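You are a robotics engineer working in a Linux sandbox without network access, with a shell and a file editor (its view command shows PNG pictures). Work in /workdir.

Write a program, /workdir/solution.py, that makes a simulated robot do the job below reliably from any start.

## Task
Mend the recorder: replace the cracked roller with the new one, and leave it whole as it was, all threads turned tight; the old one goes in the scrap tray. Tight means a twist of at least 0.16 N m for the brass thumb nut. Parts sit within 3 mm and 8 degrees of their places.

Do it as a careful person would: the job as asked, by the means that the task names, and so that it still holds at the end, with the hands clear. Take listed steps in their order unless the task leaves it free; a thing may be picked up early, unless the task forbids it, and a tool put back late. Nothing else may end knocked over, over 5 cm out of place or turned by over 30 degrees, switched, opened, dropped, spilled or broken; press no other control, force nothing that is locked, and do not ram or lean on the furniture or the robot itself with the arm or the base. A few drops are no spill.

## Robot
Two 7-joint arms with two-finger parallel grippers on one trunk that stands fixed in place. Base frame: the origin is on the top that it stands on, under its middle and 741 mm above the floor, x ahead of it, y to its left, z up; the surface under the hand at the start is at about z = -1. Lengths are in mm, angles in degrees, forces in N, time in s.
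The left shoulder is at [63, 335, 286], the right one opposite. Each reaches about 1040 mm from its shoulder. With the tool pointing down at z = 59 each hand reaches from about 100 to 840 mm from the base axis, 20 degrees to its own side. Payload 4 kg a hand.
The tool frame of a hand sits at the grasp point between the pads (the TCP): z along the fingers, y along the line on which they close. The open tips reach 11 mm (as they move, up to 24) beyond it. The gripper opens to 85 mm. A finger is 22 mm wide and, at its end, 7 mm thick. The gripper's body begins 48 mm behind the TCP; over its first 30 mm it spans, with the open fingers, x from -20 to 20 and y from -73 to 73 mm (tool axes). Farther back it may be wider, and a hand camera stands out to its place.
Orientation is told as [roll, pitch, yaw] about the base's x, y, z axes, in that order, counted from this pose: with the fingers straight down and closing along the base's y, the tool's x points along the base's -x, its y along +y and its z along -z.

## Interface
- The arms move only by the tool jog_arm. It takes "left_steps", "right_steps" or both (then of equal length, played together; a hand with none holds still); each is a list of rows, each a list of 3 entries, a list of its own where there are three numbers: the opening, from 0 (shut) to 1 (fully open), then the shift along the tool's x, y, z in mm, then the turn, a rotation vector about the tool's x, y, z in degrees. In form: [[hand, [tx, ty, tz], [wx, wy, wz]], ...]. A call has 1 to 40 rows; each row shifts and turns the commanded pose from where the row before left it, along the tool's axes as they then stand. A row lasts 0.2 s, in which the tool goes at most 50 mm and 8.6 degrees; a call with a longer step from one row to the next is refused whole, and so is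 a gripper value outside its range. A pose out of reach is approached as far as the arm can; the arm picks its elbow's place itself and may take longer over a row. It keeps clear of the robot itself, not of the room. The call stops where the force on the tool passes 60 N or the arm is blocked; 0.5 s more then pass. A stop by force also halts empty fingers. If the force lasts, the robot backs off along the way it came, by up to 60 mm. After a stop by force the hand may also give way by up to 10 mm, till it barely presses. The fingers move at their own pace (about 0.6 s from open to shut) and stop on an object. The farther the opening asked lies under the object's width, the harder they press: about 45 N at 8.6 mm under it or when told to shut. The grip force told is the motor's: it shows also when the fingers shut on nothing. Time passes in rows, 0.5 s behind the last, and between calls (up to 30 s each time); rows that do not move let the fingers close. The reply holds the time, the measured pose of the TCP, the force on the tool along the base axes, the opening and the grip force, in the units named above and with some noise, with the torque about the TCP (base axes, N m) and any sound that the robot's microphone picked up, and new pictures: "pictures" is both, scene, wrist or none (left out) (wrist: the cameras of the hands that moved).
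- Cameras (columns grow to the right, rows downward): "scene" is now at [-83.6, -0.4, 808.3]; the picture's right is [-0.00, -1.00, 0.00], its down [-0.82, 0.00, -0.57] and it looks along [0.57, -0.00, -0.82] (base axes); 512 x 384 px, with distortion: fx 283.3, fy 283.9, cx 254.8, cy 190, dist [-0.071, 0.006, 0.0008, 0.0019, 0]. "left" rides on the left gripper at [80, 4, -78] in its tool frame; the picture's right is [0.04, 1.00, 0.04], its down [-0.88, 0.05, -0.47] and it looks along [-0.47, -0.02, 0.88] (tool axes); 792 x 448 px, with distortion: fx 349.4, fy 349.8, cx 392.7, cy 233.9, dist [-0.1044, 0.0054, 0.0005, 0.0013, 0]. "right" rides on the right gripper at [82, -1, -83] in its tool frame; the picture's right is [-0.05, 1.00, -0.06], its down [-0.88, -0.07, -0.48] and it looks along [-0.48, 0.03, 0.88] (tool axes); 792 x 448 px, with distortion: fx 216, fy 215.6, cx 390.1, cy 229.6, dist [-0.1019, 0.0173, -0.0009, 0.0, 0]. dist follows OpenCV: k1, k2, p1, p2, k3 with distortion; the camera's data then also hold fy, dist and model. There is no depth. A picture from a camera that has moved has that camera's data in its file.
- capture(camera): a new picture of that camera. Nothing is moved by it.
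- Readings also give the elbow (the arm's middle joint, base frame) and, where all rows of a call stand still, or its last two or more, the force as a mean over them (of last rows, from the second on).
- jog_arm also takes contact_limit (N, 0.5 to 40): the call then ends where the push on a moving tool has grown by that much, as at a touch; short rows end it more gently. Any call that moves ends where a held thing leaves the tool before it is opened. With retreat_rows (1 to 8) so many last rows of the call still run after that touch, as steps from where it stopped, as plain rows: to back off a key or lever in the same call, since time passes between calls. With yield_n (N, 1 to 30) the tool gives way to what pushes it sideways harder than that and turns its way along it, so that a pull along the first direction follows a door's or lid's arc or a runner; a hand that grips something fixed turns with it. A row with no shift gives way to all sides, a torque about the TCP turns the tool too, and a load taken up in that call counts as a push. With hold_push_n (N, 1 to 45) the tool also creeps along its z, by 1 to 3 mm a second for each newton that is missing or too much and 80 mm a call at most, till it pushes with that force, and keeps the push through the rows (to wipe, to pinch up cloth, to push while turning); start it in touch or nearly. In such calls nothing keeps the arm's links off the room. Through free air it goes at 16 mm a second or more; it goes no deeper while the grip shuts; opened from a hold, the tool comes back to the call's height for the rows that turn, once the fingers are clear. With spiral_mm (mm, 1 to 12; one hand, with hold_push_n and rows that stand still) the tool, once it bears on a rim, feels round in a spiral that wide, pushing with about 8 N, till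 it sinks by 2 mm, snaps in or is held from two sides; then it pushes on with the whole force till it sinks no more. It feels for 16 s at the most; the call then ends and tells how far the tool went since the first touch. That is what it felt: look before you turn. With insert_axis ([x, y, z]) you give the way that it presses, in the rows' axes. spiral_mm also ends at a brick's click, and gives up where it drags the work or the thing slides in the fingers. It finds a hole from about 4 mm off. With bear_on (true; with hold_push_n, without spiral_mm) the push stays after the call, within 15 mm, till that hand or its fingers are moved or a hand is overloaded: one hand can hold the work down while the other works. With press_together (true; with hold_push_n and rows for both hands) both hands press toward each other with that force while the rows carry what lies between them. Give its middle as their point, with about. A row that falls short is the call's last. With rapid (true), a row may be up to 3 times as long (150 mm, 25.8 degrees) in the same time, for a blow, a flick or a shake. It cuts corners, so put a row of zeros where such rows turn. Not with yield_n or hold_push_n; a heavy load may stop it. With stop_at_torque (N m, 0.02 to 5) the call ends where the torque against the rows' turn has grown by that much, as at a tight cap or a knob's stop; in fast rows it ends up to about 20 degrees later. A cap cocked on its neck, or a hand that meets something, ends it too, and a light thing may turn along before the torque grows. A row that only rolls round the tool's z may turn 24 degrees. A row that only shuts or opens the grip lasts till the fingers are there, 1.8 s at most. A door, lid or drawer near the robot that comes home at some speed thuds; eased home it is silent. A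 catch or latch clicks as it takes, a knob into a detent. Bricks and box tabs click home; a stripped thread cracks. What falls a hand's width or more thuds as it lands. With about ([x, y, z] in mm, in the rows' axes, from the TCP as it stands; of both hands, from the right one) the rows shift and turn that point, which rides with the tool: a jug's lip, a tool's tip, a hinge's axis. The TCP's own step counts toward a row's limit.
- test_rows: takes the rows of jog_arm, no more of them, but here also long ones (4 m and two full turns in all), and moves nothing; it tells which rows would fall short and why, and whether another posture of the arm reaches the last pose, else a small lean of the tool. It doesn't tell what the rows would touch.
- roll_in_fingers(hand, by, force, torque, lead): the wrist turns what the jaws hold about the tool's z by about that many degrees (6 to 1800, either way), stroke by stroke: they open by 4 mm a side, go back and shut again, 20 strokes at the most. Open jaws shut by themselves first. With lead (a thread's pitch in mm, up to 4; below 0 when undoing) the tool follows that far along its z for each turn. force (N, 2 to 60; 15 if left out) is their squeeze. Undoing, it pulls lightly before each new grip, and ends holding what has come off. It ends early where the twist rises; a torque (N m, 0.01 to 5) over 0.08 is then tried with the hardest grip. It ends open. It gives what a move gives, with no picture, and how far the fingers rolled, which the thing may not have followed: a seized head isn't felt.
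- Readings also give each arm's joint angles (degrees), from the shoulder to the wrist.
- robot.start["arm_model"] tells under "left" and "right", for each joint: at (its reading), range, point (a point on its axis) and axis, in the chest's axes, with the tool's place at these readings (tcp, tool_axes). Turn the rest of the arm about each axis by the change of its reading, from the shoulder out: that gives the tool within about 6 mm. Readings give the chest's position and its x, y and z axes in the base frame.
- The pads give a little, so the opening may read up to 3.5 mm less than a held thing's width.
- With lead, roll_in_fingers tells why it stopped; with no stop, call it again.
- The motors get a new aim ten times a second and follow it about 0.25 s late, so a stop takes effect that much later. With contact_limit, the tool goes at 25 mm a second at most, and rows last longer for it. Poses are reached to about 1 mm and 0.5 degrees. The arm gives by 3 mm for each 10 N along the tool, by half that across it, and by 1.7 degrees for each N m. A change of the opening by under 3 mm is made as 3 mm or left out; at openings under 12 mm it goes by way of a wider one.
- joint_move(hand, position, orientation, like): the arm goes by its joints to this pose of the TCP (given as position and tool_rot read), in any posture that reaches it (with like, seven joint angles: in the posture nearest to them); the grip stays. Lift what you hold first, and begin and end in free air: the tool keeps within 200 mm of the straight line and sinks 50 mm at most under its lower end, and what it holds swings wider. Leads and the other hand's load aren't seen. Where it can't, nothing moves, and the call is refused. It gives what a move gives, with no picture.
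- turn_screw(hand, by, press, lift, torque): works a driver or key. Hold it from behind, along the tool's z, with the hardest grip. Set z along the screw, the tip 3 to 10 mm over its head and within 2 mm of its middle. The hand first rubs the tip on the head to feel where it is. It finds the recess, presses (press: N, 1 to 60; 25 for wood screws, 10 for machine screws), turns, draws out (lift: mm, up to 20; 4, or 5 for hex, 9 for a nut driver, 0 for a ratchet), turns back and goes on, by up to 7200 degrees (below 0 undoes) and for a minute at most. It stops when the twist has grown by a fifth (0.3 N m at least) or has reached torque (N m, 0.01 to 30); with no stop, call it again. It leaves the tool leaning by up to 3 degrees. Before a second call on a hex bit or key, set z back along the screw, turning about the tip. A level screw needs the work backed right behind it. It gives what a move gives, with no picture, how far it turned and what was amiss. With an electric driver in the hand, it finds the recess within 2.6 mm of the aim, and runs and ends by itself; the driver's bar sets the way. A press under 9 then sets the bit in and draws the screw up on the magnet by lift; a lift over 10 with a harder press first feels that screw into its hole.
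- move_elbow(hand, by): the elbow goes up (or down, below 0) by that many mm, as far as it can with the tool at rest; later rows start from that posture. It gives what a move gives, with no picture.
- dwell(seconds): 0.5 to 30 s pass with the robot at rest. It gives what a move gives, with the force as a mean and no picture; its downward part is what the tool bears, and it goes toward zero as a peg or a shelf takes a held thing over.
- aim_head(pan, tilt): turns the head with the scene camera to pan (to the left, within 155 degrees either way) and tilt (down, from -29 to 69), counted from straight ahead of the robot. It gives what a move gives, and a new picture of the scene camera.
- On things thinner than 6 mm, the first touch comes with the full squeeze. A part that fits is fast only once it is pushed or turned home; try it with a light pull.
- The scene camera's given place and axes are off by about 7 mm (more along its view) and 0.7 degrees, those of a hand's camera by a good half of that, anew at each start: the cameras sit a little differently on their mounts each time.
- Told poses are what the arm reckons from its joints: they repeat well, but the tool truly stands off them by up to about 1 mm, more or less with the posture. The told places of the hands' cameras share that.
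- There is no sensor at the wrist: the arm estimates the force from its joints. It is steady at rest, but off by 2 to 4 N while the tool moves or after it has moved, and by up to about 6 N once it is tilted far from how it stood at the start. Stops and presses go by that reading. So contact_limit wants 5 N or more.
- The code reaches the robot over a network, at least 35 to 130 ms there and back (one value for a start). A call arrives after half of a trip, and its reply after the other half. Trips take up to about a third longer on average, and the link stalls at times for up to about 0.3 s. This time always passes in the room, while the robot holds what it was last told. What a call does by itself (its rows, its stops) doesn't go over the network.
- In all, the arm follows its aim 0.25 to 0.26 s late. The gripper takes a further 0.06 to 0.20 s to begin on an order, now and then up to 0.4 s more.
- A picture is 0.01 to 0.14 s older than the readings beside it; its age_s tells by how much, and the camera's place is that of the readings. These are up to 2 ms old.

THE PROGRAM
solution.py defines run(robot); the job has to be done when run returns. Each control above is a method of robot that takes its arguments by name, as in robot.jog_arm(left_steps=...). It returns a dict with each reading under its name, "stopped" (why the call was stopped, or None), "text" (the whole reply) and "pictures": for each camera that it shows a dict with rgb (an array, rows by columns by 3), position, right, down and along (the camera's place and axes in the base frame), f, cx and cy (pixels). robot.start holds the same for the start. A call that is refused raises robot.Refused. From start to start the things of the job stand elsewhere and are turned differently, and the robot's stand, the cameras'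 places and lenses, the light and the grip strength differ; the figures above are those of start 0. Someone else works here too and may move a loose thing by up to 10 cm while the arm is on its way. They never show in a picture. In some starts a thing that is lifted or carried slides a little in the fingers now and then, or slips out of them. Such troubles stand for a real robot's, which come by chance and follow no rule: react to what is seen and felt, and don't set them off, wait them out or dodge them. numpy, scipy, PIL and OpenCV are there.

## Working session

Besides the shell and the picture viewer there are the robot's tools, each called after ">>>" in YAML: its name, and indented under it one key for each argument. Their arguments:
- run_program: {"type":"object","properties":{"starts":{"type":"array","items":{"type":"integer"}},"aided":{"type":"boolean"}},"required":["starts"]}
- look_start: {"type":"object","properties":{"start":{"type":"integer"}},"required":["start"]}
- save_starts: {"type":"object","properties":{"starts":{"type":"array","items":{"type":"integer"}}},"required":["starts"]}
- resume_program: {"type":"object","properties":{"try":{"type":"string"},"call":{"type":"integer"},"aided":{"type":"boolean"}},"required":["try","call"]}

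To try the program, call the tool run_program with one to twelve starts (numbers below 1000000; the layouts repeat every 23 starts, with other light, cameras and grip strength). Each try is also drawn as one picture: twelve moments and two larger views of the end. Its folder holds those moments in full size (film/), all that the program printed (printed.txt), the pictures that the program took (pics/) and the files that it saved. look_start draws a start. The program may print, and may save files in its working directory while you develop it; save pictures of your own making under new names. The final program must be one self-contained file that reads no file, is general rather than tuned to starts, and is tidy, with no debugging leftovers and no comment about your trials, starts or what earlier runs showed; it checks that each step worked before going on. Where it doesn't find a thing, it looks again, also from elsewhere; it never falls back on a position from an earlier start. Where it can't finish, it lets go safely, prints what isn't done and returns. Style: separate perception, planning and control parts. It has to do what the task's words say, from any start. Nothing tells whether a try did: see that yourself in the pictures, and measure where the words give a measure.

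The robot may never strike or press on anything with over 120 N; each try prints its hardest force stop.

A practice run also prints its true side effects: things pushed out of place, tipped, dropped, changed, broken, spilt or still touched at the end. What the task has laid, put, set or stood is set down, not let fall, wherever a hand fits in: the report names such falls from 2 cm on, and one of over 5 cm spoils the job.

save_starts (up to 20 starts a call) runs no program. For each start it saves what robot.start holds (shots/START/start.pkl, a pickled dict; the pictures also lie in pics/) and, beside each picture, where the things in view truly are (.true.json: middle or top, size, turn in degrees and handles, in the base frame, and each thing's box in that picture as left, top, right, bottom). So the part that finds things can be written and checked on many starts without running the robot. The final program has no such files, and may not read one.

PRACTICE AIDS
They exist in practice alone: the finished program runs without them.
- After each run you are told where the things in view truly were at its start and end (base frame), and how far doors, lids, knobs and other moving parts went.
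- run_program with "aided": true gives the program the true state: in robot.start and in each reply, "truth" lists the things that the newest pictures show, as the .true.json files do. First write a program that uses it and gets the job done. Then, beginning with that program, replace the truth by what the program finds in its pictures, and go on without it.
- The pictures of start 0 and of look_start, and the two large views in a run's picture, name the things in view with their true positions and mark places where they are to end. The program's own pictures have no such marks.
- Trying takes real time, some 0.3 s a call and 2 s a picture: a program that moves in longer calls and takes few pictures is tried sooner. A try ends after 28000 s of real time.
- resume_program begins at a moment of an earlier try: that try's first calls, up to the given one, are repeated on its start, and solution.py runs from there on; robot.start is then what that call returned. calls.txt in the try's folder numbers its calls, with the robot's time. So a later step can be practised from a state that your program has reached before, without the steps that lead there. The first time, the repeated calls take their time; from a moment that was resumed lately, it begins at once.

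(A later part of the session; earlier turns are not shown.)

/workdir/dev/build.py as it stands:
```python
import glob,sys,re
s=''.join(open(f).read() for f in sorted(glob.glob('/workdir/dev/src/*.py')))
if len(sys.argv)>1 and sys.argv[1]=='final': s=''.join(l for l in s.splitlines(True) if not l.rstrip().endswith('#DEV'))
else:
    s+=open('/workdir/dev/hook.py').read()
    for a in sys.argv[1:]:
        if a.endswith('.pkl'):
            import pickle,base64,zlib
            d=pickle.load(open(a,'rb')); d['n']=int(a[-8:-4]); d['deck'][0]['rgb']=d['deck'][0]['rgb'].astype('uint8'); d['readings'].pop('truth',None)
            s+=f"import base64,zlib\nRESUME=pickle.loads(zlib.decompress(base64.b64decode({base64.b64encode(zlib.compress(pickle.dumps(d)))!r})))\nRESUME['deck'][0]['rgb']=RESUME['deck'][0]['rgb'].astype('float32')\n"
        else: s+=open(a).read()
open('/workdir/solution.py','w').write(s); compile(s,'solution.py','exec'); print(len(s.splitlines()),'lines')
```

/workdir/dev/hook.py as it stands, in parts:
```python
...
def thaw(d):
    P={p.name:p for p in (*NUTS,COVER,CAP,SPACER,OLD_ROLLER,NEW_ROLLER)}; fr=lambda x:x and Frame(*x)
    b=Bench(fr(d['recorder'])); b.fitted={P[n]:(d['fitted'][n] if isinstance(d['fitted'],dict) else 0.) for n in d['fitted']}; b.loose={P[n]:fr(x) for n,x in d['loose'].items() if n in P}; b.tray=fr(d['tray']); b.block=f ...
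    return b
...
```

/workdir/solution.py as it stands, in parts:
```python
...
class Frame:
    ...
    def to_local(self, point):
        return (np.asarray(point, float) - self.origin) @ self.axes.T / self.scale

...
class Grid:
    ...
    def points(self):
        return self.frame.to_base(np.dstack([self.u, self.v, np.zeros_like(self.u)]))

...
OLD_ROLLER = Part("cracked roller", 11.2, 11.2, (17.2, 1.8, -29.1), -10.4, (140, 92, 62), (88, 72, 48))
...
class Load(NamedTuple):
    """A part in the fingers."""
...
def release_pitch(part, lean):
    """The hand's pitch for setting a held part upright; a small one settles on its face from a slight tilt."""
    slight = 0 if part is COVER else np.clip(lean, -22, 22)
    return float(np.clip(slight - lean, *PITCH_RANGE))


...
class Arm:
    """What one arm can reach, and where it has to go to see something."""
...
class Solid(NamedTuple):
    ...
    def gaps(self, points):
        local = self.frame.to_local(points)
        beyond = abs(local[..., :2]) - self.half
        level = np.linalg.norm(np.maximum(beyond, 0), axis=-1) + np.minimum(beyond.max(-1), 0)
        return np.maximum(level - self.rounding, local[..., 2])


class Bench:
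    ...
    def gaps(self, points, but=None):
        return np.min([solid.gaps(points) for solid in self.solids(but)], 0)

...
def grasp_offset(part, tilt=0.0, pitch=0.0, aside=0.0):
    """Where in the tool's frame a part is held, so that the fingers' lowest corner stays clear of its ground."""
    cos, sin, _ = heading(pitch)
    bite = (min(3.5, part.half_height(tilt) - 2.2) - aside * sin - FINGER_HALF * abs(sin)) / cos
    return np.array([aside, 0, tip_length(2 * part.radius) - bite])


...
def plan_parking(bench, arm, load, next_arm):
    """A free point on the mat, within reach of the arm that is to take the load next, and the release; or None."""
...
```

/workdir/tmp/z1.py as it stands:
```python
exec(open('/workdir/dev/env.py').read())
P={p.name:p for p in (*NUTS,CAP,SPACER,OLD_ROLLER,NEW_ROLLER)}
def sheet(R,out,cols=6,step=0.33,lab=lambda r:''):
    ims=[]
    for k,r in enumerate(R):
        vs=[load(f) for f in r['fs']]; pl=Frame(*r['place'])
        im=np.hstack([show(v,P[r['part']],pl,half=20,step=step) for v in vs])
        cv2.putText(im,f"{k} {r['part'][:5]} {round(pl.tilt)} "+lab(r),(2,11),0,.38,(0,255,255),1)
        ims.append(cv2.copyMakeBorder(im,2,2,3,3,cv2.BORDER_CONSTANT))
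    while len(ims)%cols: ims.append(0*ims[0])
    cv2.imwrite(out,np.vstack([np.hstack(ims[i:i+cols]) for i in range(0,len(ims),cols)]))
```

>>> run_program:
  starts: [195,196,197,198,199,200,201,202,203,204,205,206]
  aided: false

```text
start 195: the program ran to its end; ended at 1766 s after 1154 calls; force stops 0; side effects: none; picture: runs/059_start195/film.png
truly, at the start (base frame, mm): new roller middle [562.0, -203.0, 14.0], turned -9.0 degrees; head cover middle [566.0, -30.0, 101.0], turned 86.0 degrees; brass thumb nut middle [562.0, -84.0, 128.0], turned 86.0 degrees; brass thumb nut middle [569.0, 25.0, 128.0], turned 86.0 degrees; reel scrap top [435.0, -296.0, 12.0], turned -164.0 degrees; reel tape recorder middle [505.0, -26.0, 70.0], turned 86.0 degrees; recorder leaflet middle [198.0, 8.0, 122.0], turned 97.0 degrees; recorder project board middle [514.0, -21.0, 9.0], turned 86.0 degrees; scrap tray middle [435.0, -296.0, 18.0], turned -164.0 degrees
truly, at the end (base frame, mm): head cover middle [565.0, -31.0, 101.0], turned 86.0 degrees; brass thumb nut middle [562.0, -84.0, 128.0], turned -31.0 degrees; brass thumb nut middle [570.0, 25.0, 128.0], turned 116.0 degrees; cracked roller middle [438.0, -296.0, 17.0], turned 6.0 degrees; reel scrap top [435.0, -296.0, 12.0], turned -164.0 degrees; red patch plug middle [435.0, 424.0, 3.0], turned -176.0 degrees; orange patch plug middle [396.0, 427.0, 3.0], turned -12.0 degrees; red patch plug middle [471.0, 422.0, 3.0], turned -32.0 degrees; orange patch plug middle [361.0, 429.0, 3.0], turned -173.0 degrees; tour t-shirt middle [264.0, -492.0, 31.0], its own corners (two of the hem, then the upper outer ends) [[244.0, -430.0, -2.0], [287.0, -484.0, -2.0], [246.0, -596.0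, -2.0], [224.0, -513.0, -3.0]], the middle of its top edge [241.0, -506.0, 73.0], 17% lying open; red patch lead middle [461.0, 534.0, -1.0]; orange patch lead middle [385.0, 539.0, -1.0]; scrap tray middle [435.0, -296.0, 18.0], turned -164.0 degrees
The new roller is in, the recorder is whole again and the cracked roller is in the scrap tray.

start 196: the program ran to its end; ended at 1587 s after 973 calls; force stops 0; side effects: none; picture: runs/059_start196/film.png
truly, at the start (base frame, mm): new roller middle [527.0, -248.0, 10.0], turned -169.0 degrees; head cover middle [572.0, -1.0, 98.0], turned 83.0 degrees; brass thumb nut middle [565.0, -56.0, 126.0], turned 83.0 degrees; brass thumb nut middle [578.0, 54.0, 126.0], turned 83.0 degrees; reel scrap top [439.0, -213.0, 8.0], turned -105.0 degrees; recorder leaflet middle [241.0, 23.0, 120.0], turned 94.0 degrees; scrap tray middle [439.0, -213.0, 15.0], turned -105.0 degrees; reel tape recorder middle [511.0, 6.0, 66.0], turned 83.0 degrees; recorder project board middle [544.0, 18.0, 5.0], turned 89.0 degrees; tour t-shirt middle [316.0, -463.0, 27.0], its own corners (two of the hem, then the upper outer ends) [[292.0, -403.0, -7.0], [338.0, -454.0, -7.0], [302.0, -569.0, -7.0], [276.0, -487.0, -7.0]], the middle of its top edge [293.0, -478.0, 69.0], 17% lying open
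truly, at the end (base frame, mm): head cover middle [573.0, -2.0, 98.0], turned 83.0 degrees; brass thumb nut middle [566.0, -56.0, 126.0], turned -26.0 degrees; brass thumb nut middle [579.0, 53.0, 126.0], turned 90.0 degrees; cracked roller middle [440.0, -213.0, 14.0], turned 20.0 degrees; reel scrap top [440.0, -214.0, 8.0], turned -105.0 degrees; tour t-shirt middle [316.0, -463.0, 27.0], its own corners (two of the hem, then the upper outer ends) [[292.0, -403.0, -7.0], [338.0, -454.0, -7.0], [302.0, -569.0, -7.0], [276.0, -487.0, -7.0]], the middle of its top edge [293.0, -478.0, 69.0], 17% lying open; red patch plug middle [445.0, 460.0, -1.0], turned -173.0 degrees; orange patch plug middle [406.0, 461.0, -1.0], turned -10.0 degrees; red patch plug middle [481.0, 459.0, -1.0], turned -32.0 degrees; orange patch plug middle [370.0, 462.0, -1.0], turned -169.0 degrees; red patch lead middle [466.0, 570.0, -5.0]; orange patch lead middle [390.0, 572.0, -5.0]; scrap tray middle [440.0, -214.0, 15.0], turned -105.0 degrees
The new roller is in, the recorder is whole again and the cracked roller is in the scrap tray.

start 197: the program ran to its end; ended at 1448 s after 907 calls; force stops 0; side effects: none; picture: runs/059_start197/film.png
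truly, at the start (base frame, mm): new roller middle [627.0, -152.0, 14.0], turned -44.0 degrees; head cover middle [552.0, 78.0, 97.0], turned 94.0 degrees; brass thumb nut middle [556.0, 26.0, 123.0], turned 94.0 degrees; brass thumb nut middle [548.0, 130.0, 123.0], turned 94.0 degrees; reel scrap top [606.0, -256.0, 12.0], turned 158.0 degrees; reel tape recorder middle [495.0, 73.0, 67.0], turned 94.0 degrees; recorder project board middle [517.0, 59.0, 9.0], turned 95.0 degrees; recorder leaflet middle [200.0, -19.0, 121.0], turned 89.0 degrees
truly, at the end (base frame, mm): head cover middle [553.0, 76.0, 97.0], turned 94.0 degrees; brass thumb nut middle [557.0, 25.0, 123.0], turned 166.0 degrees; brass thumb nut middle [550.0, 129.0, 123.0], turned -36.0 degrees; cracked roller middle [606.0, -256.0, 18.0], turned 114.0 degrees; reel scrap top [607.0, -256.0, 12.0], turned 158.0 degrees; tour t-shirt middle [345.0, -446.0, 32.0], its own corners (two of the hem, then the upper outer ends) [[315.0, -388.0, -1.0], [367.0, -434.0, -1.0], [344.0, -552.0, -1.0], [309.0, -474.0, -2.0]], the middle of its top edge [325.0, -463.0, 74.0], 17% lying open; red patch plug middle [400.0, 476.0, 4.0], turned -146.0 degrees; red patch plug middle [409.0, 522.0, 4.0], turned -122.0 degrees; orange patch plug middle [327.0, 485.0, 4.0], turned 5.0 degrees; orange patch plug middle [292.0, 481.0, 4.0], turned -160.0 degrees; red patch lead middle [308.0, 547.0, 5.0]; orange patch lead middle [299.0, 591.0, 0.0]
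The new roller is in, the recorder is whole again and the cracked roller is in the scrap tray.

start 198: the program ran to its end; ended at 1524 s after 990 calls; force stops 0; side effects: none; picture: runs/059_start198/film.png
truly, at the start (base frame, mm): new roller middle [527.0, -122.0, 19.0], turned -22.0 degrees; head cover middle [544.0, 76.0, 101.0], turned 109.0 degrees; brass thumb nut middle [561.0, 26.0, 127.0], turned 109.0 degrees; brass thumb nut middle [527.0, 126.0, 127.0], turned 109.0 degrees; reel scrap top [530.0, -237.0, 14.0], turned -32.0 degrees; reel tape recorder middle [489.0, 57.0, 70.0], turned 109.0 degrees; scrap tray middle [530.0, -237.0, 20.0], turned -32.0 degrees; recorder leaflet middle [198.0, 64.0, 122.0], turned 92.0 degrees; tour t-shirt middle [335.0, -437.0, 34.0], its own corners (two of the hem, then the upper outer ends) [[303.0, -380.0, 0.0], [356.0, -425.0, 0.0], [337.0, -543.0, 0.0], [299.0, -465.0, 0.0]], the middle of its top edge [315.0, -455.0, 76.0], 17% lying open; recorder project board middle [494.0, 72.0, 11.0], turned 97.0 degrees
truly, at the end (base frame, mm): head cover middle [543.0, 76.0, 101.0], turned 109.0 degrees; brass thumb nut middle [561.0, 26.0, 127.0], turned -161.0 degrees; brass thumb nut middle [527.0, 126.0, 127.0], turned -144.0 degrees; cracked roller middle [530.0, -239.0, 20.0], turned 113.0 degrees; reel scrap top [530.0, -237.0, 14.0], turned -32.0 degrees; tour t-shirt middle [335.0, -437.0, 34.0], its own corners (two of the hem, then the upper outer ends) [[303.0, -380.0, 0.0], [356.0, -425.0, 0.0], [337.0, -543.0, 0.0], [299.0, -465.0, 0.0]], the middle of its top edge [315.0, -455.0, 76.0], 17% lying open; red patch plug middle [369.0, 501.0, 6.0], turned -28.0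 degrees; red patch plug middle [333.0, 496.0, 6.0], turned -164.0 degrees; orange patch plug middle [295.0, 492.0, 6.0], turned -3.0 degrees; orange patch plug middle [259.0, 487.0, 6.0], turned -157.0 degrees; red patch lead middle [338.0, 607.0, 2.0]; scrap tray middle [530.0, -237.0, 20.0], turned -32.0 degrees; orange patch lead middle [263.0, 598.0, 2.0]
The new roller is in, the recorder is whole again and the cracked roller is in the scrap tray.

start 199: the program ran to its end; ended at 727 s after 397 calls; force stops 0; side effects: none; picture: runs/059_start199/film.png
truly, at the start (base frame, mm): new roller middle [634.0, -91.0, 17.0], turned -167.0 degrees; head cover middle [517.0, -5.0, 104.0], turned 87.0 degrees; brass thumb nut middle [514.0, -59.0, 130.0], turned 87.0 degrees; brass thumb nut middle [520.0, 48.0, 130.0], turned 87.0 degrees; reel scrap top [435.0, -219.0, 15.0], turned 174.0 degrees; recorder leaflet middle [214.0, -32.0, 129.0], turned 93.0 degrees; reel tape recorder middle [457.0, -2.0, 72.0], turned 87.0 degrees; scrap tray middle [435.0, -219.0, 22.0], turned 174.0 degrees; recorder project board middle [500.0, 0.0, 12.0], turned 88.0 degrees
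truly, at the end (base frame, mm): new roller middle [634.0, -91.0, 17.0], turned -167.0 degrees; roller spacer middle [435.0, 264.0, 15.0], turned 4.0 degrees; head cover middle [569.0, 231.0, 31.0], turned 86.0 degrees; roller cap middle [475.0, 251.0, 16.0], turned 125.0 degrees; brass thumb nut middle [427.0, 217.0, 17.0], turned -61.0 degrees; brass thumb nut middle [475.0, 201.0, 17.0], turned 56.0 degrees; cracked roller middle [490.0, -54.0, 95.0], turned 103.0 degrees; reel scrap top [435.0, -219.0, 15.0], turned 174.0 degrees; red patch plug middle [447.0, 425.0, 6.0], turned 104.0 degrees; red patch plug middle [425.0, 487.0, 6.0], turned 136.0 degrees; orange patch plug middle [369.0, 446.0, 6.0], turned -10.0 degrees; tour t-shirt middle [263.0, -478.0, 34.0], its own corners (two of the hem, then the upper outer ends) [[241.0, -417.0, 1.0], [286.0, -470.0, 1.0], [248.0, -583.0, 1.0], [223.0, -501.0, 0.0]], the middle of its top edge [241.0, -493.0, 76.0], 17% lying open; orange patch plug middle [333.0, 447.0, 6.0], turned -167.0 degrees; red patch lead middle [431.0, 546.0, 5.0]; orange patch lead middle [354.0, 555.0, 2.0]; scrap tray middle [435.0, -219.0, 22.0], turned 174.0 degrees
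Could not scrap the cracked roller: there is no free place for the cracked roller. Not done: scrap the cracked roller, fit the new roller, fit the spacer, press on the cap, fit the cover, screw on the left nut, screw on the right nut, free hands.

start 200: the program ran to its end; ended at 1468 s after 834 calls; force stops 0; side effects: none; picture: runs/059_start200/film.png
truly, at the start (base frame, mm): new roller middle [563.0, -330.0, 17.0], turned 103.0 degrees; head cover middle [539.0, -42.0, 104.0], turned 87.0 degrees; brass thumb nut middle [537.0, -98.0, 131.0], turned 87.0 degrees; brass thumb nut middle [542.0, 13.0, 131.0], turned 87.0 degrees; reel scrap top [443.0, -301.0, 12.0], turned 41.0 degrees; scrap tray middle [443.0, -301.0, 19.0], turned 41.0 degrees; reel tape recorder middle [478.0, -39.0, 71.0], turned 87.0 degrees; tour t-shirt middle [318.0, -548.0, 31.0], its own corners (two of the hem, then the upper outer ends) [[291.0, -490.0, -2.0], [341.0, -538.0, -2.0], [312.0, -655.0, -2.0], [281.0, -575.0, -3.0]], the middle of its top edge [297.0, -565.0, 73.0], 17% lying open; recorder project board middle [514.0, -53.0, 9.0], turned 93.0 degrees; recorder leaflet middle [182.0, 35.0, 122.0], turned 90.0 degrees
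truly, at the end (base frame, mm): head cover middle [542.0, -44.0, 104.0], turned 87.0 degrees; brass thumb nut middle [538.0, -98.0, 131.0], turned 58.0 degrees; brass thumb nut middle [544.0, 13.0, 131.0], turned -165.0 degrees; cracked roller middle [446.0, -301.0, 18.0], turned 20.0 degrees; reel scrap top [444.0, -301.0, 12.0], turned 41.0 degrees; red patch plug middle [417.0, 391.0, 8.0], turned -3.0 degrees; tour t-shirt middle [318.0, -548.0, 31.0], its own corners (two of the hem, then the upper outer ends) [[291.0, -490.0, -2.0], [341.0, -538.0, -2.0], [312.0, -655.0, -2.0], [281.0, -575.0, -3.0]], the middle of its top edge [297.0, -565.0, 73.0], 17% lying open; red patch lead middle [435.0, 468.0, 0.0]; red patch plug middle [410.0, 360.0, 3.0], turned 153.0 degrees; orange patch lead middle [326.0, 459.0, -1.0]; orange patch plug middle [352.0, 353.0, 3.0], turned -154.0 degrees; scrap tray middle [444.0, -301.0, 19.0], turned 41.0 degrees; orange patch plug middle [299.0, 348.0, 3.0], turned -169.0 degrees
The new roller is in, the recorder is whole again and the cracked roller is in the scrap tray.

start 201: the program ran to its end; ended at 1376 s after 782 calls; force stops 0; side effects: none; picture: runs/059_start201/film.png
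truly, at the start (base frame, mm): new roller middle [604.0, -230.0, 11.0], turned -13.0 degrees; head cover middle [571.0, -54.0, 96.0], turned 90.0 degrees; brass thumb nut middle [572.0, -107.0, 122.0], turned 90.0 degrees; brass thumb nut middle [571.0, -1.0, 122.0], turned 90.0 degrees; reel scrap top [413.0, -266.0, 9.0], turned -94.0 degrees; reel tape recorder middle [512.0, -54.0, 65.0], turned 90.0 degrees; recorder project board middle [521.0, -41.0, 6.0], turned 86.0 degrees; scrap tray middle [413.0, -266.0, 16.0], turned -94.0 degrees; recorder leaflet middle [188.0, -36.0, 125.0], turned 88.0 degrees; tour t-shirt middle [265.0, -509.0, 29.0], its own corners (two of the hem, then the upper outer ends) [[245.0, -447.0, -5.0], [289.0, -501.0, -5.0], [246.0, -613.0, -5.0], [224.0, -530.0, -5.0]], the middle of its top edge [242.0, -523.0, 70.0], 17% lying open
truly, at the end (base frame, mm): head cover middle [571.0, -54.0, 96.0], turned 90.0 degrees; brass thumb nut middle [572.0, -107.0, 122.0], turned -109.0 degrees; brass thumb nut middle [571.0, -1.0, 122.0], turned 24.0 degrees; cracked roller middle [412.0, -265.0, 15.0], turned 9.0 degrees; reel scrap top [413.0, -264.0, 9.0], turned -95.0 degrees; orange patch plug middle [409.0, 410.0, 0.0], turned -14.0 degrees; red patch plug middle [448.0, 407.0, 0.0], turned -172.0 degrees; orange patch plug middle [373.0, 413.0, 0.0], turned -166.0 degrees; red patch plug middle [483.0, 405.0, 0.0], turned -48.0 degrees; tour t-shirt middle [265.0, -509.0, 29.0], its own corners (two of the hem, then the upper outer ends) [[245.0, -447.0, -5.0], [289.0, -501.0, -5.0], [246.0, -613.0, -5.0], [224.0, -530.0, -5.0]], the middle of its top edge [242.0, -523.0, 70.0], 17% lying open; orange patch lead middle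 [399.0, 520.0, -4.0]; red patch lead middle [474.0, 514.0, -4.0]; scrap tray middle [413.0, -264.0, 16.0], turned -95.0 degrees
The new roller is in, the recorder is whole again and the cracked roller is in the scrap tray.

start 202: the program ran to its end; ended at 1427 s after 880 calls; force stops 0; side effects: none; picture: runs/059_start202/film.png
truly, at the start (base frame, mm): head cover middle [610.0, 156.0, 104.0], turned 86.0 degrees; brass thumb nut middle [607.0, 102.0, 130.0], turned 86.0 degrees; brass thumb nut middle [614.0, 210.0, 130.0], turned 86.0 degrees; reel scrap top [506.0, -146.0, 16.0], turned 22.0 degrees; recorder leaflet middle [270.0, 296.0, 128.0], turned 73.0 degrees; reel tape recorder middle [550.0, 160.0, 72.0], turned 86.0 degrees; scrap tray middle [506.0, -147.0, 23.0], turned 22.0 degrees; tour t-shirt middle [285.0, -295.0, 34.0], its own corners (two of the hem, then the upper outer ends) [[268.0, -232.0, 0.0], [309.0, -288.0, 0.0], [262.0, -398.0, 0.0], [244.0, -314.0, 0.0]], the middle of its top edge [262.0, -308.0, 75.0], 17% lying open; recorder project board middle [560.0, 163.0, 11.0], turned 83.0 degrees
truly, at the end (base frame, mm): head cover middle [611.0, 154.0, 104.0], turned 86.0 degrees; brass thumb nut middle [607.0, 101.0, 130.0], turned 124.0 degrees; brass thumb nut middle [614.0, 209.0, 130.0], turned 139.0 degrees; cracked roller middle [505.0, -149.0, 22.0], turned 13.0 degrees; reel scrap top [507.0, -148.0, 16.0], turned 22.0 degrees; recorder leaflet middle [270.0, 296.0, 128.0], turned 73.0 degrees; tour t-shirt middle [285.0, -295.0, 34.0], its own corners (two of the hem, then the upper outer ends) [[268.0, -232.0, 0.0], [309.0, -288.0, 0.0], [262.0, -398.0, 0.0], [244.0, -314.0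, 0.0]], the middle of its top edge [262.0, -308.0, 75.0], 17% lying open; red patch plug middle [556.0, 558.0, 5.0], turned -171.0 degrees; orange patch plug middle [385.0, 622.0, 5.0], turned -158.0 degrees; orange patch plug middle [454.0, 669.0, 5.0], turned 25.0 degrees; red patch lead middle [509.0, 676.0, 1.0]
The new roller is in, the recorder is whole again and the cracked roller is in the scrap tray.

start 203: the program ran to its end; ended at 1398 s after 809 calls; force stops 0; side effects: none; picture: runs/059_start203/film.png
truly, at the start (base frame, mm): new roller middle [627.0, -78.0, 14.0], turned 95.0 degrees; head cover middle [575.0, 143.0, 100.0], turned 78.0 degrees; brass thumb nut middle [564.0, 91.0, 127.0], turned 78.0 degrees; brass thumb nut middle [586.0, 196.0, 127.0], turned 78.0 degrees; reel scrap top [549.0, -159.0, 15.0], turned 161.0 degrees; reel tape recorder middle [517.0, 156.0, 69.0], turned 78.0 degrees; recorder leaflet middle [199.0, 44.0, 126.0], turned 88.0 degrees; recorder project board middle [540.0, 142.0, 10.0], turned 86.0 degrees; tour t-shirt middle [288.0, -328.0, 32.0], its own corners (two of the hem, then the upper outer ends) [[267.0, -266.0, -1.0], [311.0, -320.0, -1.0], [269.0, -432.0, -1.0], [247.0, -349.0, -2.0]], the middle of its top edge [265.0, -342.0, 74.0], 17% lying open; scrap tray middle [549.0, -160.0, 22.0], turned 161.0 degrees
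truly, at the end (base frame, mm): head cover middle [577.0, 143.0, 100.0], turned 78.0 degrees; brass thumb nut middle [564.0, 91.0, 127.0], turned -4.0 degrees; brass thumb nut middle [587.0, 195.0, 127.0], turned -30.0 degrees; cracked roller middle [549.0, -163.0, 21.0], turned 107.0 degrees; reel scrap top [550.0, -160.0, 15.0], turned 160.0 degrees; tour t-shirt middle [288.0, -328.0, 32.0], its own corners (two of the hem, then the upper outer ends) [[267.0, -266.0, -1.0], [311.0, -320.0, -1.0], [269.0, -432.0, -1.0], [247.0, -349.0, -2.0]], the middle of its top edge [265.0, -342.0, 74.0], 17% lying open; orange patch plug middle [424.0, 590.0, 4.0], turned -12.0 degrees; orange patch plug middle [389.0, 593.0, 4.0], turned -172.0 degrees; red patch plug middle [467.0, 605.0, 4.0], turned -12.0 degrees; red patch plug middle [543.0, 600.0, 4.0], turned -8.0 degrees
The new roller is in, the recorder is whole again and the cracked roller is in the scrap tray.

start 204: the program ran to its end; ended at 2069 s after 1363 calls; force stops 0; side effects: none; picture: runs/059_start204/film.png
truly, at the start (base frame, mm): new roller middle [584.0, -253.0, 9.0], turned 8.0 degrees; head cover middle [537.0, -73.0, 97.0], turned 79.0 degrees; brass thumb nut middle [527.0, -126.0, 123.0], turned 79.0 degrees; brass thumb nut middle [547.0, -20.0, 123.0], turned 79.0 degrees; reel scrap top [412.0, -325.0, 7.0], turned -138.0 degrees; reel tape recorder middle [478.0, -62.0, 65.0], turned 79.0 degrees; scrap tray middle [412.0, -325.0, 14.0], turned -138.0 degrees; recorder project board middle [509.0, -66.0, 5.0], turned 85.0 degrees; recorder leaflet middle [211.0, 42.0, 115.0], turned 81.0 degrees; tour t-shirt middle [249.0, -532.0, 27.0], its own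 corners (two of the hem, then the upper outer ends) [[230.0, -470.0, -7.0], [273.0, -524.0, -7.0], [229.0, -636.0, -7.0], [208.0, -552.0, -7.0]], the middle of its top edge [226.0, -545.0, 69.0], 17% lying open
truly, at the end (base frame, mm): head cover middle [537.0, -72.0, 96.0], turned 79.0 degrees; brass thumb nut middle [527.0, -125.0, 123.0], turned -156.0 degrees; brass thumb nut middle [548.0, -19.0, 123.0], turned -30.0 degrees; cracked roller middle [414.0, -326.0, 13.0], turned 31.0 degrees; reel scrap top [417.0, -328.0, 7.0], turned -138.0 degrees; red patch plug middle [455.0, 420.0, -1.0], turned -148.0 degrees; red patch plug middle [500.0, 440.0, -1.0], turned -142.0 degrees; red patch lead middle [414.0, 518.0, -4.0]; orange patch lead middle [382.0, 489.0, -5.0]; scrap tray middle [417.0, -328.0, 14.0], turned -138.0 degrees; orange patch plug middle [382.0, 373.0, -1.0], turned -17.0 degrees; orange patch plug middle [364.0, 388.0, -1.0], turned -6.0 degrees; tour t-shirt middle [249.0, -532.0, 27.0], its own corners (two of the hem, then the upper outer ends) [[230.0, -470.0, -7.0], [273.0, -524.0, -7.0], [229.0, -636.0, -7.0], [208.0, -552.0, -7.0]], the middle of its top edge [226.0, -545.0, 69.0], 17% lying open
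The new roller is in, the recorder is whole again and the cracked roller is in the scrap tray.

start 205: the program ran to its end; ended at 1512 s after 957 calls; force stops 0; side effects: none; picture: runs/059_start205/film.png
truly, at the start (base frame, mm): new roller middle [623.0, -225.0, 9.0], turned -40.0 degrees; head cover middle [534.0, -48.0, 98.0], turned 95.0 degrees; brass thumb nut middle [538.0, -103.0, 125.0], turned 95.0 degrees; brass thumb nut middle [529.0, 7.0, 125.0], turned 95.0 degrees; reel scrap top [433.0, -316.0, 8.0], turned 95.0 degrees; scrap tray middle [433.0, -316.0, 14.0], turned 95.0 degrees; reel tape recorder middle [473.0, -53.0, 66.0], turned 95.0 degrees; recorder project board middle [507.0, -32.0, 5.0], turned 88.0 degrees; recorder leaflet middle [207.0, 59.0, 119.0], turned 92.0 degrees; tour t-shirt middle [270.0, -509.0, 27.0], its own corners (two of the hem, then the upper outer ends) [[248.0, -448.0, -7.0], [293.0, -501.0, -7.0], [255.0, -614.0, -7.0], [230.0, -532.0, -7.0]], the middle of its top edge [247.0, -524.0, 68.0], 17% lying open
truly, at the end (base frame, mm): head cover middle [534.0, -48.0, 98.0], turned 94.0 degrees; brass thumb nut middle [538.0, -103.0, 125.0], turned -33.0 degrees; brass thumb nut middle [530.0, 6.0, 125.0], turned 56.0 degrees; cracked roller middle [432.0, -316.0, 13.0], turned 62.0 degrees; reel scrap top [433.0, -316.0, 8.0], turned 95.0 degrees; red patch plug middle [420.0, 460.0, -1.0], turned -26.0 degrees; red patch plug middle [433.0, 370.0, -1.0], turned -56.0 degrees; tour t-shirt middle [270.0, -509.0, 27.0], its own corners (two of the hem, then the upper outer ends) [[248.0, -448.0, -7.0], [293.0, -501.0, -7.0], [255.0, -614.0, -7.0], [230.0, -532.0, -7.0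]], the middle of its top edge [247.0, -524.0, 68.0], 17% lying open; orange patch plug middle [368.0, 362.0, -1.0], turned -15.0 degrees; red patch lead middle [510.0, 475.0, -5.0]; scrap tray middle [433.0, -316.0, 14.0], turned 95.0 degrees; orange patch lead middle [347.0, 479.0, -5.0]; orange patch plug middle [314.0, 379.0, -1.0], turned 7.0 degrees
The new roller is in, the recorder is whole again and the cracked roller is in the scrap tray.

start 206: the program ran to its end; ended at 1525 s after 936 calls; force stops 0; side effects: none; picture: runs/059_start206/film.png
truly, at the start (base frame, mm): head cover middle [568.0, -49.0, 106.0], turned 75.0 degrees; brass thumb nut middle [554.0, -102.0, 133.0], turned 75.0 degrees; brass thumb nut middle [582.0, 5.0, 133.0], turned 75.0 degrees; reel scrap top [403.0, -256.0, 15.0], turned -6.0 degrees; recorder leaflet middle [203.0, 9.0, 129.0], turned 100.0 degrees; scrap tray middle [403.0, -256.0, 22.0], turned -6.0 degrees; reel tape recorder middle [509.0, -33.0, 74.0], turned 75.0 degrees; recorder project board middle [520.0, -40.0, 12.0], turned 86.0 degrees
truly, at the end (base frame, mm): head cover middle [570.0, -50.0, 106.0], turned 75.0 degrees; brass thumb nut middle [555.0, -103.0, 133.0], turned 126.0 degrees; brass thumb nut middle [583.0, 4.0, 133.0], turned -68.0 degrees; cracked roller middle [404.0, -256.0, 21.0], turned -17.0 degrees; reel scrap top [404.0, -257.0, 15.0], turned -6.0 degrees; red patch plug middle [440.0, 405.0, 6.0], turned -175.0 degrees; orange patch plug middle [401.0, 407.0, 6.0], turned -12.0 degrees; red patch plug middle [475.0, 403.0, 6.0], turned -34.0 degrees; orange patch plug middle [365.0, 410.0, 6.0], turned -171.0 degrees; tour t-shirt middle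 [272.0, -512.0, 34.0], its own corners (two of the hem, then the upper outer ends) [[251.0, -451.0, 1.0], [295.0, -504.0, 1.0], [255.0, -617.0, 1.0], [232.0, -534.0, 0.0]], the middle of its top edge [249.0, -526.0, 76.0], 17% lying open; red patch lead middle [464.0, 514.0, 2.0]; orange patch lead middle [389.0, 519.0, 2.0]; scrap tray middle [404.0, -257.0, 22.0], turned -6.0 degrees
The new roller is in, the recorder is whole again and the cracked roller is in the scrap tray.
```

View /workdir/runs/059_start199/film.png

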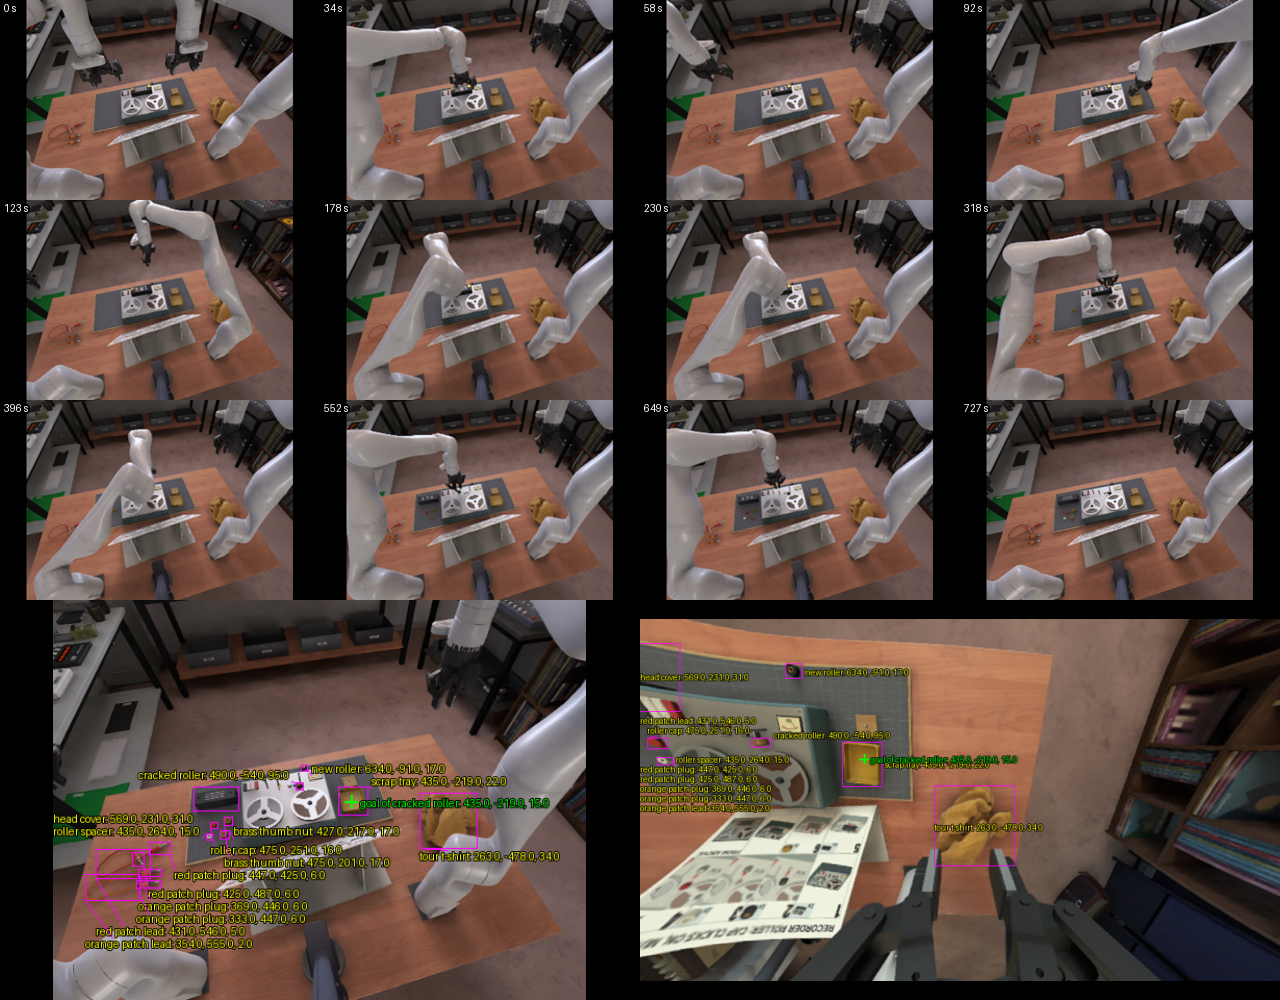

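```bash
cd /workdir; ls runs/059_start199/pics | grep png | tail -16 | tr '\n' ' '; sed -n '305,400p' runs/059_start199/calls.txt | awk '{printf "%s %s %s | ", $1,$2,$4}'
```

```text
286_left.png 336_left.png 359_left.png 365_right.png 367_right.png 384_left.png 389_right.png 391_right.png 408_right.png 410_right.png 413_right.png 415_right.png 420_right.png 422_right.png 426_right.png 428_right.png 305 562.9 jog_arm | 306 564.7 jog_arm | 307 566.7 jog_arm | 308 567.9 jog_arm | 309 569.1 jog_arm | 310 570.3 jog_arm | 311 571.7 jog_arm | 312 574.2 jog_arm | 313 575.2 jog_arm | 314 575.2 capture | 315 577.1 jog_arm | 316 578.6 jog_arm | 317 582.6 joint_move | 318 584.9 jog_arm | 319 585.0 capture | 320 586.2 jog_arm | 321 586.3 capture | 322 589.3 jog_arm | 323 590.7 jog_arm | 324 593.2 joint_move | 325 596.8 jog_arm | 326 597.9 jog_arm | 327 599.0 jog_arm | 328 600.8 jog_arm | 329 602.1 jog_arm | 330 604.3 jog_arm | 331 605.3 jog_arm | 332 606.8 jog_arm | 333 608.5 jog_arm | 334 612.1 joint_move | 335 615.5 jog_arm | 336 616.5 jog_arm | 337 616.6 capture | 338 618.4 jog_arm | 339 619.8 jog_arm | 340 623.9 joint_move | 341 626.6 jog_arm | 342 626.7 capture | 343 627.9 jog_arm | 344 628.0 capture | 345 640.3 jog_arm | 346 642.9 joint_move | 347 646.4 jog_arm | 348 647.4 jog_arm | 349 648.6 jog_arm | 350 649.5 jog_arm | 351 650.5 jog_arm | 352 651.5 jog_arm | 353 653.4 jog_arm | 354 656.2 jog_arm | 355 657.5 jog_arm | 356 658.5 jog_arm | 357 659.9 jog_arm | 358 663.5 joint_move | 359 666.5 jog_arm | 360 666.6 capture | 361 667.8 jog_arm | 362 667.9 capture | 363 674.6 jog_arm | 364 676.4 jog_arm | 365 676.5 capture | 366 677.7 jog_arm | 367 677.8 capture | 368 680.0 jog_arm | 369 681.5 jog_arm | 370 683.7 jog_arm | 371 683.8 capture | 372 685.0 jog_arm | 373 685.1 capture |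 374 688.6 jog_arm | 375 690.5 jog_arm | 376 691.5 jog_arm | 377 691.8 capture | 378 693.0 jog_arm | 379 693.1 capture | 380 698.3 jog_arm | 381 699.1 jog_arm | 382 700.5 jog_arm | 383 701.4 jog_arm | 384 702.4 jog_arm | 385 703.4 jog_arm | 386 704.4 jog_arm | 387 706.3 jog_arm | 388 707.3 jog_arm | 389 708.5 jog_arm | 390 710.6 jog_arm | 391 713.9 jog_arm | 392 718.9 jog_arm | 393 720.3 jog_arm | 394 721.5 jog_arm | 395 722.6 jog_arm | 396 724.1 jog_arm | 397 727.2 joint_move | 
```

```bash
cd /workdir && cat > dev/exp_to7.py <<'E'
def EDIT(rep,steps): return [*steps[:8],steps[-1]]
E
python dev/build.py dev/exp_to7.py; ls shots | head -30; sed -n 1,40p tmp/z6.py
```

```text
1730 lines
0
1
10
1000
1023
11
12
13
14
15
16
17
18
19
2
20
21
22
23
24
3
31
4
41
45
46
47
5
6
7
exec(open('/workdir/tmp/z1.py').read())
import re
def pair(d,n):
    fs=[f for f in sorted(glob.glob(d+'/v*.pkl')) if int(f.split('/v')[-1][:4])<=n]; return fs[-2:]
def rec(d,n,part,local=None,radius=30):
    fs=pair(d,n); vs=[load(f) for f in fs]; b=thaw(vs[0].d['state'])
    if local is None:
        l=[l for l in open(d+'/notes.txt') if l.startswith(f'{n} ') and 'close' in l][0]; local=eval(re.search(r'array\((\[[^]]*\])',l).group(1))
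    pl=measure_part(vs,part,Frame(b.recorder.to_base(local),scale=b.scale)); print(d[9:],n,part.name,b.recorder.to_local(DEBUG['place'].origin).round(),bool(pl),DEBUG['parts'].round(2).tolist())
    return dict(fs=fs,part=part.name,place=DEV.fr(DEBUG['place']))
def srch(d,n,part,T):
    vs=[load(f) for f in pair(d,n)]; w=Worker.__new__(Worker); w.bench=b=thaw(vs[0].d['state'])
    c=np.mean([v.position+v.axes[2]*(b.mat_z-v.position[2])/v.axes[2,2] for v in vs],0)
    out=[b.recorder.to_local(x.origin).round() for x in w.sightings(vs,part,c,160,np.arange(b.level(TABLE_W),b.level(15),6)+part.height/2)]
    print(d[9:],n,'centre',b.recorder.to_local(c).round(),'found',out)
    for s,m,pl,parts,ok in DEBUG['tried']: print('   ',round(s,2),b.recorder.to_local(m).round(),ok,'<<<' if level_distance(b.recorder.to_local(m),T)<12 else '')
```

>>> run_program:
  starts: [199]
  aided: true

```text
start 199: the program ran to its end; ended at 643 s after 360 calls; force stops 0; side effects: none; picture: runs/060_start199/film.png
truly, at the start (base frame, mm): new roller middle [634.0, -91.0, 17.0], turned -167.0 degrees; head cover middle [517.0, -5.0, 104.0], turned 87.0 degrees; brass thumb nut middle [514.0, -59.0, 130.0], turned 87.0 degrees; brass thumb nut middle [520.0, 48.0, 130.0], turned 87.0 degrees; reel scrap top [435.0, -219.0, 15.0], turned 174.0 degrees; recorder leaflet middle [214.0, -32.0, 129.0], turned 93.0 degrees; reel tape recorder middle [457.0, -2.0, 72.0], turned 87.0 degrees; scrap tray middle [435.0, -219.0, 22.0], turned 174.0 degrees; recorder project board middle [500.0, 0.0, 12.0], turned 88.0 degrees
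truly, at the end (base frame, mm): new roller middle [634.0, -91.0, 17.0], turned -167.0 degrees; roller spacer middle [435.0, 264.0, 15.0], turned 21.0 degrees; head cover middle [569.0, 231.0, 31.0], turned 87.0 degrees; roller cap middle [477.0, 252.0, 16.0], turned 123.0 degrees; brass thumb nut middle [428.0, 217.0, 17.0], turned -64.0 degrees; brass thumb nut middle [475.0, 202.0, 17.0], turned 55.0 degrees; cracked roller middle [436.0, -219.0, 21.0], turned -11.0 degrees; reel scrap top [435.0, -220.0, 15.0], turned 174.0 degrees; red patch plug middle [447.0, 425.0, 6.0], turned 104.0 degrees; red patch plug middle [425.0, 487.0, 6.0], turned 136.0 degrees; orange patch plug middle [369.0, 446.0, 6.0], turned -10.0 degrees; tour t-shirt middle [263.0, -478.0, 34.0], its own corners (two of the hem, then the upper outer ends) [[241.0, -417.0, 1.0], [286.0, -470.0, 1.0], [248.0, -583.0, 1.0], [223.0, -501.0, 0.0]], the middle of its top edge [241.0, -493.0, 76.0], 17% lying open; orange patch plug middle [333.0, 447.0, 6.0], turned -167.0 degrees; red patch lead middle [431.0, 546.0, 5.0]; orange patch lead middle [354.0, 555.0, 2.0]; scrap tray middle [435.0, -220.0, 22.0], turned 174.0 degrees
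The new roller is in, the recorder is whole again and the cracked roller is in the scrap tray.
```

```bash
cd /workdir && cp dev/final_v3.py solution.py && cat tmp/z1.py | head -30; ls runs/060_start199/state*; cat > tmp/pk1.py <<'E'
import glob,pickle,sys
src=''.join(open(f).read() for f in sorted(glob.glob('/workdir/dev/src/*.py')))+open('/workdir/dev/hook.py').read()
exec(src)
np.set_printoptions(precision=1,suppress=True,linewidth=200)
S=pickle.load(open('/workdir/shots/0/start.pkl','rb'))
def loadstate(f):
    d=pickle.load(open(f,'rb')); b=thaw(d); r=d['readings']
    arms=[Arm(r.get('arm_model',S['arm_model'])[s],np.array(r['chest position'],float),c,0.0) for s,c in zip(('left','right'),d['arms'])]
    return b,arms
E
cat > tmp/pk2.py <<'E'
exec(open('/workdir/tmp/pk1.py').read())
f=sorted(glob.glob('/workdir/runs/060_start199/state*'))[-2]
b,arms=loadstate(f)
img=np.dstack([b.bare*120]*3).astype(np.uint8)
g=b.gaps(b.mat.points()); img[g<0]=(0,0,200)
part=OLD_ROLLER
size = 2 * np.array([part.radius + 12, part.radius + 12]) / b.mat.step
er=cv2.erode(b.bare.astype(np.uint8), np.ones(size.astype(int)), borderValue=0) > 0
img[er&(g>part.radius+10)]=(0,200,0)
cv2.imwrite('/workdir/tmp/pk.png',cv2.resize(img[::-1,::-1],None,fx=5,fy=5,interpolation=cv2.INTER_NEAREST))
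for arm in arms:
  for lean in (0,-65,-78,-90,-102,90):
    load=Load(part,23,grasp_offset(part,90),lean)
    p=plan_parking(b,arm,load,arm)
    print(arm.sign,lean,release_pitch(part,lean),p and (b.recorder.to_local(p[0])[:2],np.array(p[1].attitude)))
E
python tmp/pk2.py
```

```text
exec(open('/workdir/dev/env.py').read())
P={p.name:p for p in (*NUTS,CAP,SPACER,OLD_ROLLER,NEW_ROLLER)}
def sheet(R,out,cols=6,step=0.33,lab=lambda r:''):
    ims=[]
    for k,r in enumerate(R):
        vs=[load(f) for f in r['fs']]; pl=Frame(*r['place'])
        im=np.hstack([show(v,P[r['part']],pl,half=20,step=step) for v in vs])
        cv2.putText(im,f"{k} {r['part'][:5]} {round(pl.tilt)} "+lab(r),(2,11),0,.38,(0,255,255),1)
        ims.append(cv2.copyMakeBorder(im,2,2,3,3,cv2.BORDER_CONSTANT))
    while len(ims)%cols: ims.append(0*ims[0])
    cv2.imwrite(out,np.vstack([np.hstack(ims[i:i+cols]) for i in range(0,len(ims),cols)]))
runs/060_start199/state0060.pkl
runs/060_start199/state0086.pkl
runs/060_start199/state0155.pkl
runs/060_start199/state0228.pkl
runs/060_start199/state0246.pkl
runs/060_start199/state0298.pkl
runs/060_start199/state0320.pkl
runs/060_start199/state0358.pkl
1.0 0 0.0 (array([291.8, -53.1]), array([  0. ,   0. , 219.9]))
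1.0 -65 43.0 (array([291.8, -53.1]), array([ 0. , 43. , 84.9]))
1.0 -78 55.0 (array([291.8, -49.2]), array([ 0. , 55. , 69.9]))
1.0 -90 55.0 (array([291.8, -49.2]), array([ 0. , 55. , 69.9]))
1.0 -102 55.0 (array([291.8, -49.2]), array([ 0. , 55. , 69.9]))
1.0 90 -25.0 (array([291.8, -53.1]), array([  0. , -25. , 234.9]))
-1.0 0 0.0 (array([ 175.1, -130.9]), array([  0. ,   0. , 267.4]))
-1.0 -65 43.0 None
-1.0 -78 55.0 None
-1.0 -90 55.0 None
-1.0 -102 55.0 None
-1.0 90 -25.0 (array([ 171.2, -130.9]), array([  0. , -25. , 297.2]))
```

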